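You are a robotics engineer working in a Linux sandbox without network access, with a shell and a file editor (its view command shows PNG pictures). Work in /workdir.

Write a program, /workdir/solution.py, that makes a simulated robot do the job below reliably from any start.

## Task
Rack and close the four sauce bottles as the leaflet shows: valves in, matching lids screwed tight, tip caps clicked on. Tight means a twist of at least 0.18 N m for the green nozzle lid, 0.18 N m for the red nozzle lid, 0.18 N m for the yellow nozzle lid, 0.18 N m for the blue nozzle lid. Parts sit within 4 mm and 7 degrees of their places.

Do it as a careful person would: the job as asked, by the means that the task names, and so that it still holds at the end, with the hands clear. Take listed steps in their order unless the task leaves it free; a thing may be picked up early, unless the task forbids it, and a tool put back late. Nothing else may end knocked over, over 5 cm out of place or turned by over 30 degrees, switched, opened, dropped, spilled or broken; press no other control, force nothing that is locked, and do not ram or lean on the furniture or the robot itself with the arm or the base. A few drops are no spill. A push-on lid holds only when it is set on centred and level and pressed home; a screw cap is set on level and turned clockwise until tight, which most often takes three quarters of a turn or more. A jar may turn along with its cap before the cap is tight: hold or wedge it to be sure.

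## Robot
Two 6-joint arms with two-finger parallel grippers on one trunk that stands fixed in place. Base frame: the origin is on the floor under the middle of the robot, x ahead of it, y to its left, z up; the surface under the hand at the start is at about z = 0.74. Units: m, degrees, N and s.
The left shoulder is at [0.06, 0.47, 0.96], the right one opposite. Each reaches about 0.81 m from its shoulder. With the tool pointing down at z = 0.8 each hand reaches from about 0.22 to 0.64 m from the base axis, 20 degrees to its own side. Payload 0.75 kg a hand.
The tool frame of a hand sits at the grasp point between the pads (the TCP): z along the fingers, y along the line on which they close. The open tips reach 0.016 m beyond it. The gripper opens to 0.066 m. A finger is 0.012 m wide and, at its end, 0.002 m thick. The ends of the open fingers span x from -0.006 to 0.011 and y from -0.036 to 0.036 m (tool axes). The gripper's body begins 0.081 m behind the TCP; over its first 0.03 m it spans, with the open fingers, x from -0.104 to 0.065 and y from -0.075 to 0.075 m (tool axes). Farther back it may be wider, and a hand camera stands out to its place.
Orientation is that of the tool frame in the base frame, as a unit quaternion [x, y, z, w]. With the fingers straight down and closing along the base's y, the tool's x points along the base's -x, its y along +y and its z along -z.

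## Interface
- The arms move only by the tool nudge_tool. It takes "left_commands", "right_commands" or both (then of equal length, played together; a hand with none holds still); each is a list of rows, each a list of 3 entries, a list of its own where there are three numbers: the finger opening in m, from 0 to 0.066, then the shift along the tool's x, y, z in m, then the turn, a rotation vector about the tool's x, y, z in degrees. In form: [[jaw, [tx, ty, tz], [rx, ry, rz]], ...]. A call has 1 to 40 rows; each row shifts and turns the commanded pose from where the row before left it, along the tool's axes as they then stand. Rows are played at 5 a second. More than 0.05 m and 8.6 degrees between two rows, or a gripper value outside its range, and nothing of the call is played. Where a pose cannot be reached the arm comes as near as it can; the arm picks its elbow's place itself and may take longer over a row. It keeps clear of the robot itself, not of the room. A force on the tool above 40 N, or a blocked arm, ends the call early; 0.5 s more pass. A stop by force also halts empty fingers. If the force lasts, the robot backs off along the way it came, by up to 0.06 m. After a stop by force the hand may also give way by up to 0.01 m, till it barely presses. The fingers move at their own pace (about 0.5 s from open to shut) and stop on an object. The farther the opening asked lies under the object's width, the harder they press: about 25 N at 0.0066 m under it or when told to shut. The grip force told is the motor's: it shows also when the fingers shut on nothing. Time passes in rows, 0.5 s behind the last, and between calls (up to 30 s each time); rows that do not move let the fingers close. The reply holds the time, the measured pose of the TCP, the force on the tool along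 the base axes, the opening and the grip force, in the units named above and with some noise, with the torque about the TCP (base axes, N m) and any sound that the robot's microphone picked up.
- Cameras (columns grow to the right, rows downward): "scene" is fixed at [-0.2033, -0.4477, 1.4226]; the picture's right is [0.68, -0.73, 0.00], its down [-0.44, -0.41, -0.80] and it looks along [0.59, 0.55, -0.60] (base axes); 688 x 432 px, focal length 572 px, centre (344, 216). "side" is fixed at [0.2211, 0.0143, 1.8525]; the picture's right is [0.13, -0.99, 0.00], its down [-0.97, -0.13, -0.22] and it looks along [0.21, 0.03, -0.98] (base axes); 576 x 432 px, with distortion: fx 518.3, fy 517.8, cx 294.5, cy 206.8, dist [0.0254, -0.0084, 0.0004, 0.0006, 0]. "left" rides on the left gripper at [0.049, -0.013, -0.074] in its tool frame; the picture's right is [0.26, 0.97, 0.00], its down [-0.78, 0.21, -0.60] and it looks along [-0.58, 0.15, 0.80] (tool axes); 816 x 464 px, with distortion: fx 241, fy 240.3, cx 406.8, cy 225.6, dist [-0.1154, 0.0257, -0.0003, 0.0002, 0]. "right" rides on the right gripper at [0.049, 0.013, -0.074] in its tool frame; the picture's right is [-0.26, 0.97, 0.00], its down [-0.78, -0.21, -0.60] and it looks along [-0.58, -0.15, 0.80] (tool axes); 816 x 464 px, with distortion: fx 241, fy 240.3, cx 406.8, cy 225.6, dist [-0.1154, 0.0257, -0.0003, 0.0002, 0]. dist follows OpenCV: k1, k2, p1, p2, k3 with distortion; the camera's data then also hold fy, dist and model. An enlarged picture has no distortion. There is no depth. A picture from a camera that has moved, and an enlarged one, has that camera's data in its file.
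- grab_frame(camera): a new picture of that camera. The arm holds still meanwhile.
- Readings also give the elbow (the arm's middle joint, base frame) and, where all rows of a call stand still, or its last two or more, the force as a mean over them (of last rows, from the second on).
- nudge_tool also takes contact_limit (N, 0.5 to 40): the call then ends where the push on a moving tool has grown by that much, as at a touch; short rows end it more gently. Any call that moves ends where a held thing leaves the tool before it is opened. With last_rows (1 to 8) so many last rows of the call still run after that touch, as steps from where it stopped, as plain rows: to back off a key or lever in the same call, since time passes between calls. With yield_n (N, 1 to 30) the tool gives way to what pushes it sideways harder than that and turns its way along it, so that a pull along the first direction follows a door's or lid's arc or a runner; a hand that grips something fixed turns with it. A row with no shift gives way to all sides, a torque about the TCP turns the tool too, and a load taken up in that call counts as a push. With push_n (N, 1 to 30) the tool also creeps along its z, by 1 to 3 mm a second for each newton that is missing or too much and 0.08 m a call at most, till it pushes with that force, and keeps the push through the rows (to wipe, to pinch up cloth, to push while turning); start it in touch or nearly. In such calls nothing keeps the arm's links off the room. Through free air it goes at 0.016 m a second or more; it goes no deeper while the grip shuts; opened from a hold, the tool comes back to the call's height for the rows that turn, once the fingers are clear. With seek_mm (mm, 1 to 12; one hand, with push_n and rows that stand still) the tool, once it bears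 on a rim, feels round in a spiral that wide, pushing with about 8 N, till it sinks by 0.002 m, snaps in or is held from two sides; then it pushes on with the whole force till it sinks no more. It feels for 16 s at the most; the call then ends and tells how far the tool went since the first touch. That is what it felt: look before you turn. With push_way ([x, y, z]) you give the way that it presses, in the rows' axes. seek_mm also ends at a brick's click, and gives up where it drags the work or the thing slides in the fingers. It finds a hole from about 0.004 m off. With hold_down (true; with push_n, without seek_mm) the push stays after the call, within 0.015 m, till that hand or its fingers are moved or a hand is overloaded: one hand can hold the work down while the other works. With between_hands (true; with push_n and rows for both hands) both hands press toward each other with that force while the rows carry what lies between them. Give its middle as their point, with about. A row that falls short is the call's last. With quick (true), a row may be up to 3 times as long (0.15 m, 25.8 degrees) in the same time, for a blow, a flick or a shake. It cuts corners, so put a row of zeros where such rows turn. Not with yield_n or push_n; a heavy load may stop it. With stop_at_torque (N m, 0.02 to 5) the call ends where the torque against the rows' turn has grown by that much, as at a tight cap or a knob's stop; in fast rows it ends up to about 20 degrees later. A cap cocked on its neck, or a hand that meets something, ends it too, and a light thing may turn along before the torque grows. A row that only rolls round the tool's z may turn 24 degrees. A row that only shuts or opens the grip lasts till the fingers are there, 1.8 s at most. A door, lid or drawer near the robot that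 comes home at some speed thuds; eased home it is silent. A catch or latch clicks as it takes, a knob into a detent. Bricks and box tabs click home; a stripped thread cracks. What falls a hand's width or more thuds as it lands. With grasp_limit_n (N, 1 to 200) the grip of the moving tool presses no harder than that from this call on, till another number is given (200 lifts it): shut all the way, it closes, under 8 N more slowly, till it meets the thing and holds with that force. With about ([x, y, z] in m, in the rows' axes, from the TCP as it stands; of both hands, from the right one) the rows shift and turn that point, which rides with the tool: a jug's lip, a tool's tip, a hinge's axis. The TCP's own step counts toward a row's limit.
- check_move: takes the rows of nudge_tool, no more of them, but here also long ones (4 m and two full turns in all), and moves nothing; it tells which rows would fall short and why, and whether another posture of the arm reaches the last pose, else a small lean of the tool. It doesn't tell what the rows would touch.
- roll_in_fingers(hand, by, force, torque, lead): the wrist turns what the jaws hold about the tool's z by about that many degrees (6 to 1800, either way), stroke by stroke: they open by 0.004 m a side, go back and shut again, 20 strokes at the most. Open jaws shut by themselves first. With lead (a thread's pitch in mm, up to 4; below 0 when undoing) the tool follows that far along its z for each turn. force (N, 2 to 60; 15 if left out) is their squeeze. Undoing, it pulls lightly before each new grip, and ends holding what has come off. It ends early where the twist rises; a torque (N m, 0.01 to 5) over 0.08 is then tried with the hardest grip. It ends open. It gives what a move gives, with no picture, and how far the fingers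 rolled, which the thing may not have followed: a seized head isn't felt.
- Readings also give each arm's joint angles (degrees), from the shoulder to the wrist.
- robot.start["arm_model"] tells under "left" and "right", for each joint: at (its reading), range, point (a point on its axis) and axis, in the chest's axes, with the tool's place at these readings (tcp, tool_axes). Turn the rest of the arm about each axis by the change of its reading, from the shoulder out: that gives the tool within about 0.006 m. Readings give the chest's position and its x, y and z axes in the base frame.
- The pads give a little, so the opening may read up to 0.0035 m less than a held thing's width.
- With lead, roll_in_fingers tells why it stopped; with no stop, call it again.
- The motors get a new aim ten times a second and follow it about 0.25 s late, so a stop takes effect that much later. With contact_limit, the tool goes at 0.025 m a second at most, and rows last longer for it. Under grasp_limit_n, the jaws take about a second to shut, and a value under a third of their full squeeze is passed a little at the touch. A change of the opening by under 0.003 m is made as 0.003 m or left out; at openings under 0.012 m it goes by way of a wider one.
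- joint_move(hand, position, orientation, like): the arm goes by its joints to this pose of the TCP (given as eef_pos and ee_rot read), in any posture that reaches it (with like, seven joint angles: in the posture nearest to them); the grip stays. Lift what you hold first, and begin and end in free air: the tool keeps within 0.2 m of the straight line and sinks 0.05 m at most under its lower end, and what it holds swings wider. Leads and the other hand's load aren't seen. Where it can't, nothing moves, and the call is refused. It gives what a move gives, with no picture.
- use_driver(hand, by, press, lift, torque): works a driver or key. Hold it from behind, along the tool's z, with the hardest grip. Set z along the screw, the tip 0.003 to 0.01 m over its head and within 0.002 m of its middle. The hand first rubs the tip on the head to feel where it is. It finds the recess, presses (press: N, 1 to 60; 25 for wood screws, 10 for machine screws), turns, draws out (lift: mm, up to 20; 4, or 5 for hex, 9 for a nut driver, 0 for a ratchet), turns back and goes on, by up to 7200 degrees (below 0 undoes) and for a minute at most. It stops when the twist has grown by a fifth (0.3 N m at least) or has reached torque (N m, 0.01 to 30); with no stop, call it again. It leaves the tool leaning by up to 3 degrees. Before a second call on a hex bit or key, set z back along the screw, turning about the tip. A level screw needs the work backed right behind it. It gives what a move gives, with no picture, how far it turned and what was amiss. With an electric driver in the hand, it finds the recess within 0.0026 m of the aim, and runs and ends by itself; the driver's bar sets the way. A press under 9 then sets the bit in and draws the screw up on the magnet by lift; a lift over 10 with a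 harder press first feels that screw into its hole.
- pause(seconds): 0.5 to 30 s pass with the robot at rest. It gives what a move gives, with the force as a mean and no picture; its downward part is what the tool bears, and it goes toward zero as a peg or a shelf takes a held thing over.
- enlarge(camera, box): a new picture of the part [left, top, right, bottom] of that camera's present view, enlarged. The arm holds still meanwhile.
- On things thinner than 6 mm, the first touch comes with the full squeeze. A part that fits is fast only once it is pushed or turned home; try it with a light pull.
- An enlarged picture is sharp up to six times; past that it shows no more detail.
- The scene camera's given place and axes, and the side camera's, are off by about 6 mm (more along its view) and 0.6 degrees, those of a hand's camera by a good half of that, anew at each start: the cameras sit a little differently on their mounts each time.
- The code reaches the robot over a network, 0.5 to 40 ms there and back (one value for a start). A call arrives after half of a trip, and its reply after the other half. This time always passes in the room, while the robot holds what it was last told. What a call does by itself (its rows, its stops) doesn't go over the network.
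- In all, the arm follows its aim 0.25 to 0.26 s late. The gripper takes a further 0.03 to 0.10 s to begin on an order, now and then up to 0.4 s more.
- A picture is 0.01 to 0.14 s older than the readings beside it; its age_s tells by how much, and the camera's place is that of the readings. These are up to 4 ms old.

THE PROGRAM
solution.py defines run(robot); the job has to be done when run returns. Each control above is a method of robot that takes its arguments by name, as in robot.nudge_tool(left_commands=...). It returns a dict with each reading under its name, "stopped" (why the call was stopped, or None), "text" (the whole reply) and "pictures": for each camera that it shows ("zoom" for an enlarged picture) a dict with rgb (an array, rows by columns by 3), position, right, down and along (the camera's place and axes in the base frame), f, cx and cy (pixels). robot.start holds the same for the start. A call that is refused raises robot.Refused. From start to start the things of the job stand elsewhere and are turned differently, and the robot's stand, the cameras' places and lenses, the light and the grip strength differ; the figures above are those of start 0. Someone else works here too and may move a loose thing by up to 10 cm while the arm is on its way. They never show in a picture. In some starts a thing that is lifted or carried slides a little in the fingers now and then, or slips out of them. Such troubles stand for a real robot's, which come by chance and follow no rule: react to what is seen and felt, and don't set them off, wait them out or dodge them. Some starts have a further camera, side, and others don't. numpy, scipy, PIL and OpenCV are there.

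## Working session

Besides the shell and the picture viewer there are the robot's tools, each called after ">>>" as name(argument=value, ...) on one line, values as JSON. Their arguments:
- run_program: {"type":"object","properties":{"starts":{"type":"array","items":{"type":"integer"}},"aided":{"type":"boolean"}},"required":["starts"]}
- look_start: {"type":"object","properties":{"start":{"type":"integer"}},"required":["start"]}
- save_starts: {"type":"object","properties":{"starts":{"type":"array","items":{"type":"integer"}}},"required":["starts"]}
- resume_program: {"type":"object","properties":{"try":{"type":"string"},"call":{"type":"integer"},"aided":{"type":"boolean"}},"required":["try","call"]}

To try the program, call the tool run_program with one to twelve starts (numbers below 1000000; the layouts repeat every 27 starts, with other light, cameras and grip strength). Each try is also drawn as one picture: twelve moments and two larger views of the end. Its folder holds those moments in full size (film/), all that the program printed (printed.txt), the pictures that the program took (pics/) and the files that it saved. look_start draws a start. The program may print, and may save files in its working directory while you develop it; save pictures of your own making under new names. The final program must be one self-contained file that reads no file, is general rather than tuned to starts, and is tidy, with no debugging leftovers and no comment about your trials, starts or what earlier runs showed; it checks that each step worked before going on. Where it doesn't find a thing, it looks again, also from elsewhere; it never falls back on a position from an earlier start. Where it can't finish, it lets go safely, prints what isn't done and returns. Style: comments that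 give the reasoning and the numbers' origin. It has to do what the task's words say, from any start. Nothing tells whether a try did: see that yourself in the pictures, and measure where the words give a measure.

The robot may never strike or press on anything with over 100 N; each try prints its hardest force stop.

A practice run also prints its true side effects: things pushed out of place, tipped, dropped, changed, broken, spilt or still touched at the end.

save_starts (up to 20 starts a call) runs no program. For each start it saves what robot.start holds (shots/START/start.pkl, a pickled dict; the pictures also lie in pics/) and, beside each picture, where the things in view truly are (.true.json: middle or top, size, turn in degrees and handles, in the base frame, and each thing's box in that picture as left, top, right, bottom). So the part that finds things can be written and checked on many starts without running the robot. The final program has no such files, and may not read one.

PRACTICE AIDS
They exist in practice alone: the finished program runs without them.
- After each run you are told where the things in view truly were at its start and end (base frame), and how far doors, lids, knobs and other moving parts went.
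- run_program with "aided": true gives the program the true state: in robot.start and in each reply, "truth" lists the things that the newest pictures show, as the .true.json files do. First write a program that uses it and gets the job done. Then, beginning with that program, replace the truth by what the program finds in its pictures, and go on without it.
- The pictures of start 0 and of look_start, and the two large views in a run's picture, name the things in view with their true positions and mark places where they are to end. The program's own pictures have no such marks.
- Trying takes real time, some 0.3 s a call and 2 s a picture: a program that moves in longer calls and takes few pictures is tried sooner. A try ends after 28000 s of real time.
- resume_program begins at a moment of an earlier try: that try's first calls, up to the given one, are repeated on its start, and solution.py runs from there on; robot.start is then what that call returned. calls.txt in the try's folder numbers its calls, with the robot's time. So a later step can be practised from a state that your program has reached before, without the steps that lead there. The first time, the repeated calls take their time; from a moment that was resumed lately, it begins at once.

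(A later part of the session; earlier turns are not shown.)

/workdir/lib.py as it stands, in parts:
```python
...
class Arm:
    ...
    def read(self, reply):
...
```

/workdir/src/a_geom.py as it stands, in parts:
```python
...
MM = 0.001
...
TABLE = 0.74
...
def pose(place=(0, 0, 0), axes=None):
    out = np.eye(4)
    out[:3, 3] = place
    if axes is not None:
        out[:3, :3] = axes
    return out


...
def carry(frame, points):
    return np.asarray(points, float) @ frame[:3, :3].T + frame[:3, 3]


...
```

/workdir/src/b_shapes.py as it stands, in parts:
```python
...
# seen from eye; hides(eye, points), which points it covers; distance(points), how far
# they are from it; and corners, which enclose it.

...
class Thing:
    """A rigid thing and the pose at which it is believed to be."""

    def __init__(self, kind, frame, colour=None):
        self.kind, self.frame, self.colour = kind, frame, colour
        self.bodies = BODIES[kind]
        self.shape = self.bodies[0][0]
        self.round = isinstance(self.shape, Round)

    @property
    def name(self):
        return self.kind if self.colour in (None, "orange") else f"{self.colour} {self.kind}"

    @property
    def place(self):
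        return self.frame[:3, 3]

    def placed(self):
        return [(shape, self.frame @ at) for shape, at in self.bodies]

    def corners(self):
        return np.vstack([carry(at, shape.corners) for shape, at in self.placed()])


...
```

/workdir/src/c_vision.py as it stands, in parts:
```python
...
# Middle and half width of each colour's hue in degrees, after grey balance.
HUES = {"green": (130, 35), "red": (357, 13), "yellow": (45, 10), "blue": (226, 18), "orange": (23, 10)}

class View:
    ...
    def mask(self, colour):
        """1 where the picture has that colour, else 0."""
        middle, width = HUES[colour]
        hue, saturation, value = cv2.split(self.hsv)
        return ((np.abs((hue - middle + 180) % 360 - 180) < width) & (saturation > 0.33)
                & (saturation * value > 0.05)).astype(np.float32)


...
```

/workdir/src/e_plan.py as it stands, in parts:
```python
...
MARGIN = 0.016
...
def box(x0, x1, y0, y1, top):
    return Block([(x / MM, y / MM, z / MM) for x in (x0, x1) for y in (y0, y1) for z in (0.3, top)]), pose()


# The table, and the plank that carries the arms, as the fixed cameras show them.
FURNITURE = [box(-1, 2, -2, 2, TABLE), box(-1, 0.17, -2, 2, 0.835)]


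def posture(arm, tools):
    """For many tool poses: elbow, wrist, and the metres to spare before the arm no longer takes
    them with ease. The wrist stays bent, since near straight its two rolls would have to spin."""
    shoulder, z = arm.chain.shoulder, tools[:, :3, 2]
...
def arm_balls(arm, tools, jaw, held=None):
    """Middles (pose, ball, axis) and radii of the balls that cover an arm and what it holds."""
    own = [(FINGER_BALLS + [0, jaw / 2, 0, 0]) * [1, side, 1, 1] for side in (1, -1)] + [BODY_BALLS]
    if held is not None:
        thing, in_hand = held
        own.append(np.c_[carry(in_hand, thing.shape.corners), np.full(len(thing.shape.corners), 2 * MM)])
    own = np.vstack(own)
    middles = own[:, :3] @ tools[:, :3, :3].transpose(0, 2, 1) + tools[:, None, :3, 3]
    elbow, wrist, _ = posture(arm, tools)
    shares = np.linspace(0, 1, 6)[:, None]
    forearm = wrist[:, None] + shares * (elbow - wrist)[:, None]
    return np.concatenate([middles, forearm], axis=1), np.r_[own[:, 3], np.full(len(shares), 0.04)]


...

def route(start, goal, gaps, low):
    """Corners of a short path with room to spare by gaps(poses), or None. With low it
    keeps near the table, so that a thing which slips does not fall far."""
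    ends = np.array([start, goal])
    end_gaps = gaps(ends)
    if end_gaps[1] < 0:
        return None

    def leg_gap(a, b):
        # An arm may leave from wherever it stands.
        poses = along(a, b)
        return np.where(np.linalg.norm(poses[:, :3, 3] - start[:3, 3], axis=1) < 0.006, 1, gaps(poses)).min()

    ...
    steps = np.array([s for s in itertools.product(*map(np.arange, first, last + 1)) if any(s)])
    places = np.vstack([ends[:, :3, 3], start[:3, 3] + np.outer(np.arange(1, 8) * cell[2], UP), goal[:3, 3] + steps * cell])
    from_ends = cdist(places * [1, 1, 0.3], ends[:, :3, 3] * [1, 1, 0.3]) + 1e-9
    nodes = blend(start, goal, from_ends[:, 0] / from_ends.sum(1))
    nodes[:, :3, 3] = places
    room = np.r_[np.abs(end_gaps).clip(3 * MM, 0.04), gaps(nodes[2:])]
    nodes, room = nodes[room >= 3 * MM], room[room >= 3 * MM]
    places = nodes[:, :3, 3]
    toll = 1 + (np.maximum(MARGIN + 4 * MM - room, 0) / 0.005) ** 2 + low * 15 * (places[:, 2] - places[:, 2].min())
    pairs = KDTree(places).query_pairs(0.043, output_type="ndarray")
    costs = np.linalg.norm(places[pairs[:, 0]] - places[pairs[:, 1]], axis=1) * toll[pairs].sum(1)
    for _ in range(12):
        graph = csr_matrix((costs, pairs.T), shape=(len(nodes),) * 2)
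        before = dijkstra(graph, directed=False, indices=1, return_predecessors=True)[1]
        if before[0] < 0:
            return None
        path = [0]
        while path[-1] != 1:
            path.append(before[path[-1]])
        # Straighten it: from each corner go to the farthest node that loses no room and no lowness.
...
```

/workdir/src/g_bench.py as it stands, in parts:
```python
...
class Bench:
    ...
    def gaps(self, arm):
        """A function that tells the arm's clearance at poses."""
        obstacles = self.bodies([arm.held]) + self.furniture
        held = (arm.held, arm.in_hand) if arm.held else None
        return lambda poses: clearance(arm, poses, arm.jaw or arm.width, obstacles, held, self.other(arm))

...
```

```bash
cd /workdir; python3 - <<'E'
def sub(path,a,b,cnt=1):
    s=open(path).read(); assert s.count(a)>=1,(path,a); open(path,'w').write(s.replace(a,b,cnt))
sub('src/b_shapes.py','''# they are from it; and corners, which enclose it.''','''# they are from it; and corners, which enclose it. A part's skin dots its outside.''')
sub('src/b_shapes.py','''    """A rigid thing and the pose at which it is believed to be."""

    def __init__(self, kind, frame, colour=None):
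        self.kind, self.frame, self.colour = kind, frame, colour
''','''    """A rigid thing, the pose at which it is believed to be, and the thing that it has been set on."""

    def __init__(self, kind, frame, colour=None):
        self.kind, self.frame, self.colour = kind, frame, colour
        self.on, self.done = None, False
''')
sub('src/b_shapes.py','''        return self.frame[:3, 3]

''','''        return self.frame[:3, 3]

    def at(self, frame):
        """A stand-in for the thing at another pose."""
        return Thing(self.kind, frame, self.colour)

''')
sub('src/c_vision.py','''        return ((np.abs((hue - middle + 180) % 360 - 180) < width) & (saturation > 0.33)
                & (saturation * value > 0.05)).astype(np.float32)''','''        off = (hue - middle + 180) % 360 - 180
        # Where bright light clips the red, orange looks yellow and yellow looks greenish.
        beyond = 25 * (self.smooth[..., 0] > 245) if colour in ("orange", "yellow") else 0
        return ((-width < off) & (off < width + beyond) & (saturation > 0.33)
                & (saturation * value > 0.05)).astype(np.float32)''')
sub('src/c_vision.py','''"orange": (23, 10)''','''"orange": (25, 10)''')
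sub('src/e_plan.py','''np.c_[carry(in_hand, thing.shape.corners), np.full(len(thing.shape.corners), 2 * MM)]''','''np.c_[carry(in_hand, thing.shape.skin), np.full(len(thing.shape.skin), 1 * MM)]''')
sub('src/e_plan.py','''FURNITURE = [box(-1, 2, -2, 2, TABLE), box(-1, 0.17, -2, 2, 0.835)]
''','''FURNITURE = [box(-1, 2, -2, 2, TABLE), box(-1, 0.17, -2, 2, 0.835)]
# The other kit on the table, from the rack's middle: its low parts, its tall ones, its leaflet.
NEIGHBOURS = [box(-0.28, 0.4, 0.43, 1.2, 0.79), box(-0.28, 0.4, 0.52, 1.2, 0.88), box(0.11, 0.4, 0.485, 1.2, 1.0)]
# The table's front and right edges from the rack's middle.
EDGES = np.array([-0.28, -0.385])
''')
sub('src/e_plan.py','''def route(start, goal, gaps, low):
    """Corners of a short path with room to spare by gaps(poses), or None. With low it
    keeps near the table, so that a thing which slips does not fall far."""
    ends = np.array([start, goal])
''','''def route(start, goal, gaps, edges=None):
    """Corners of a short path with room to spare by gaps(poses), or None. Given the table's
    edges it keeps low and within them, so that a thing which slips does not fall far."""
    ends, low = np.array([start, goal]), edges is not None
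''')
sub('src/e_plan.py','''    toll = 1 + (np.maximum(MARGIN + 4 * MM - room, 0) / 0.005) ** 2 + low * 15 * (places[:, 2] - places[:, 2].min())
''','''    toll = 1 + (np.maximum(MARGIN + 4 * MM - room, 0) / 0.005) ** 2
    if low:
        toll += 15 * (places[:, 2] - places[:, 2].min()) + 40 * np.maximum(edges + 0.07 - places[:, :2], 0).max(1)
''')
E
grep -n "skin" src/b_shapes.py | head; grep -n "def raised" src/*.py
```

```text
6:# they are from it; and corners, which enclose it. A part's skin dots its outside.
41:        self.skin = np.vstack([(0, 0, 0), self.circles([self.profile[self.profile[:, 0].argmax()]]),
110:        self.skin = np.vstack([self.corners, join(loop_edges(self.corners[::2], 0.015))[0]])
src/a_geom.py:42:def raised(frame, height):
src/h_work.py:42:def raised(frame, height):
```

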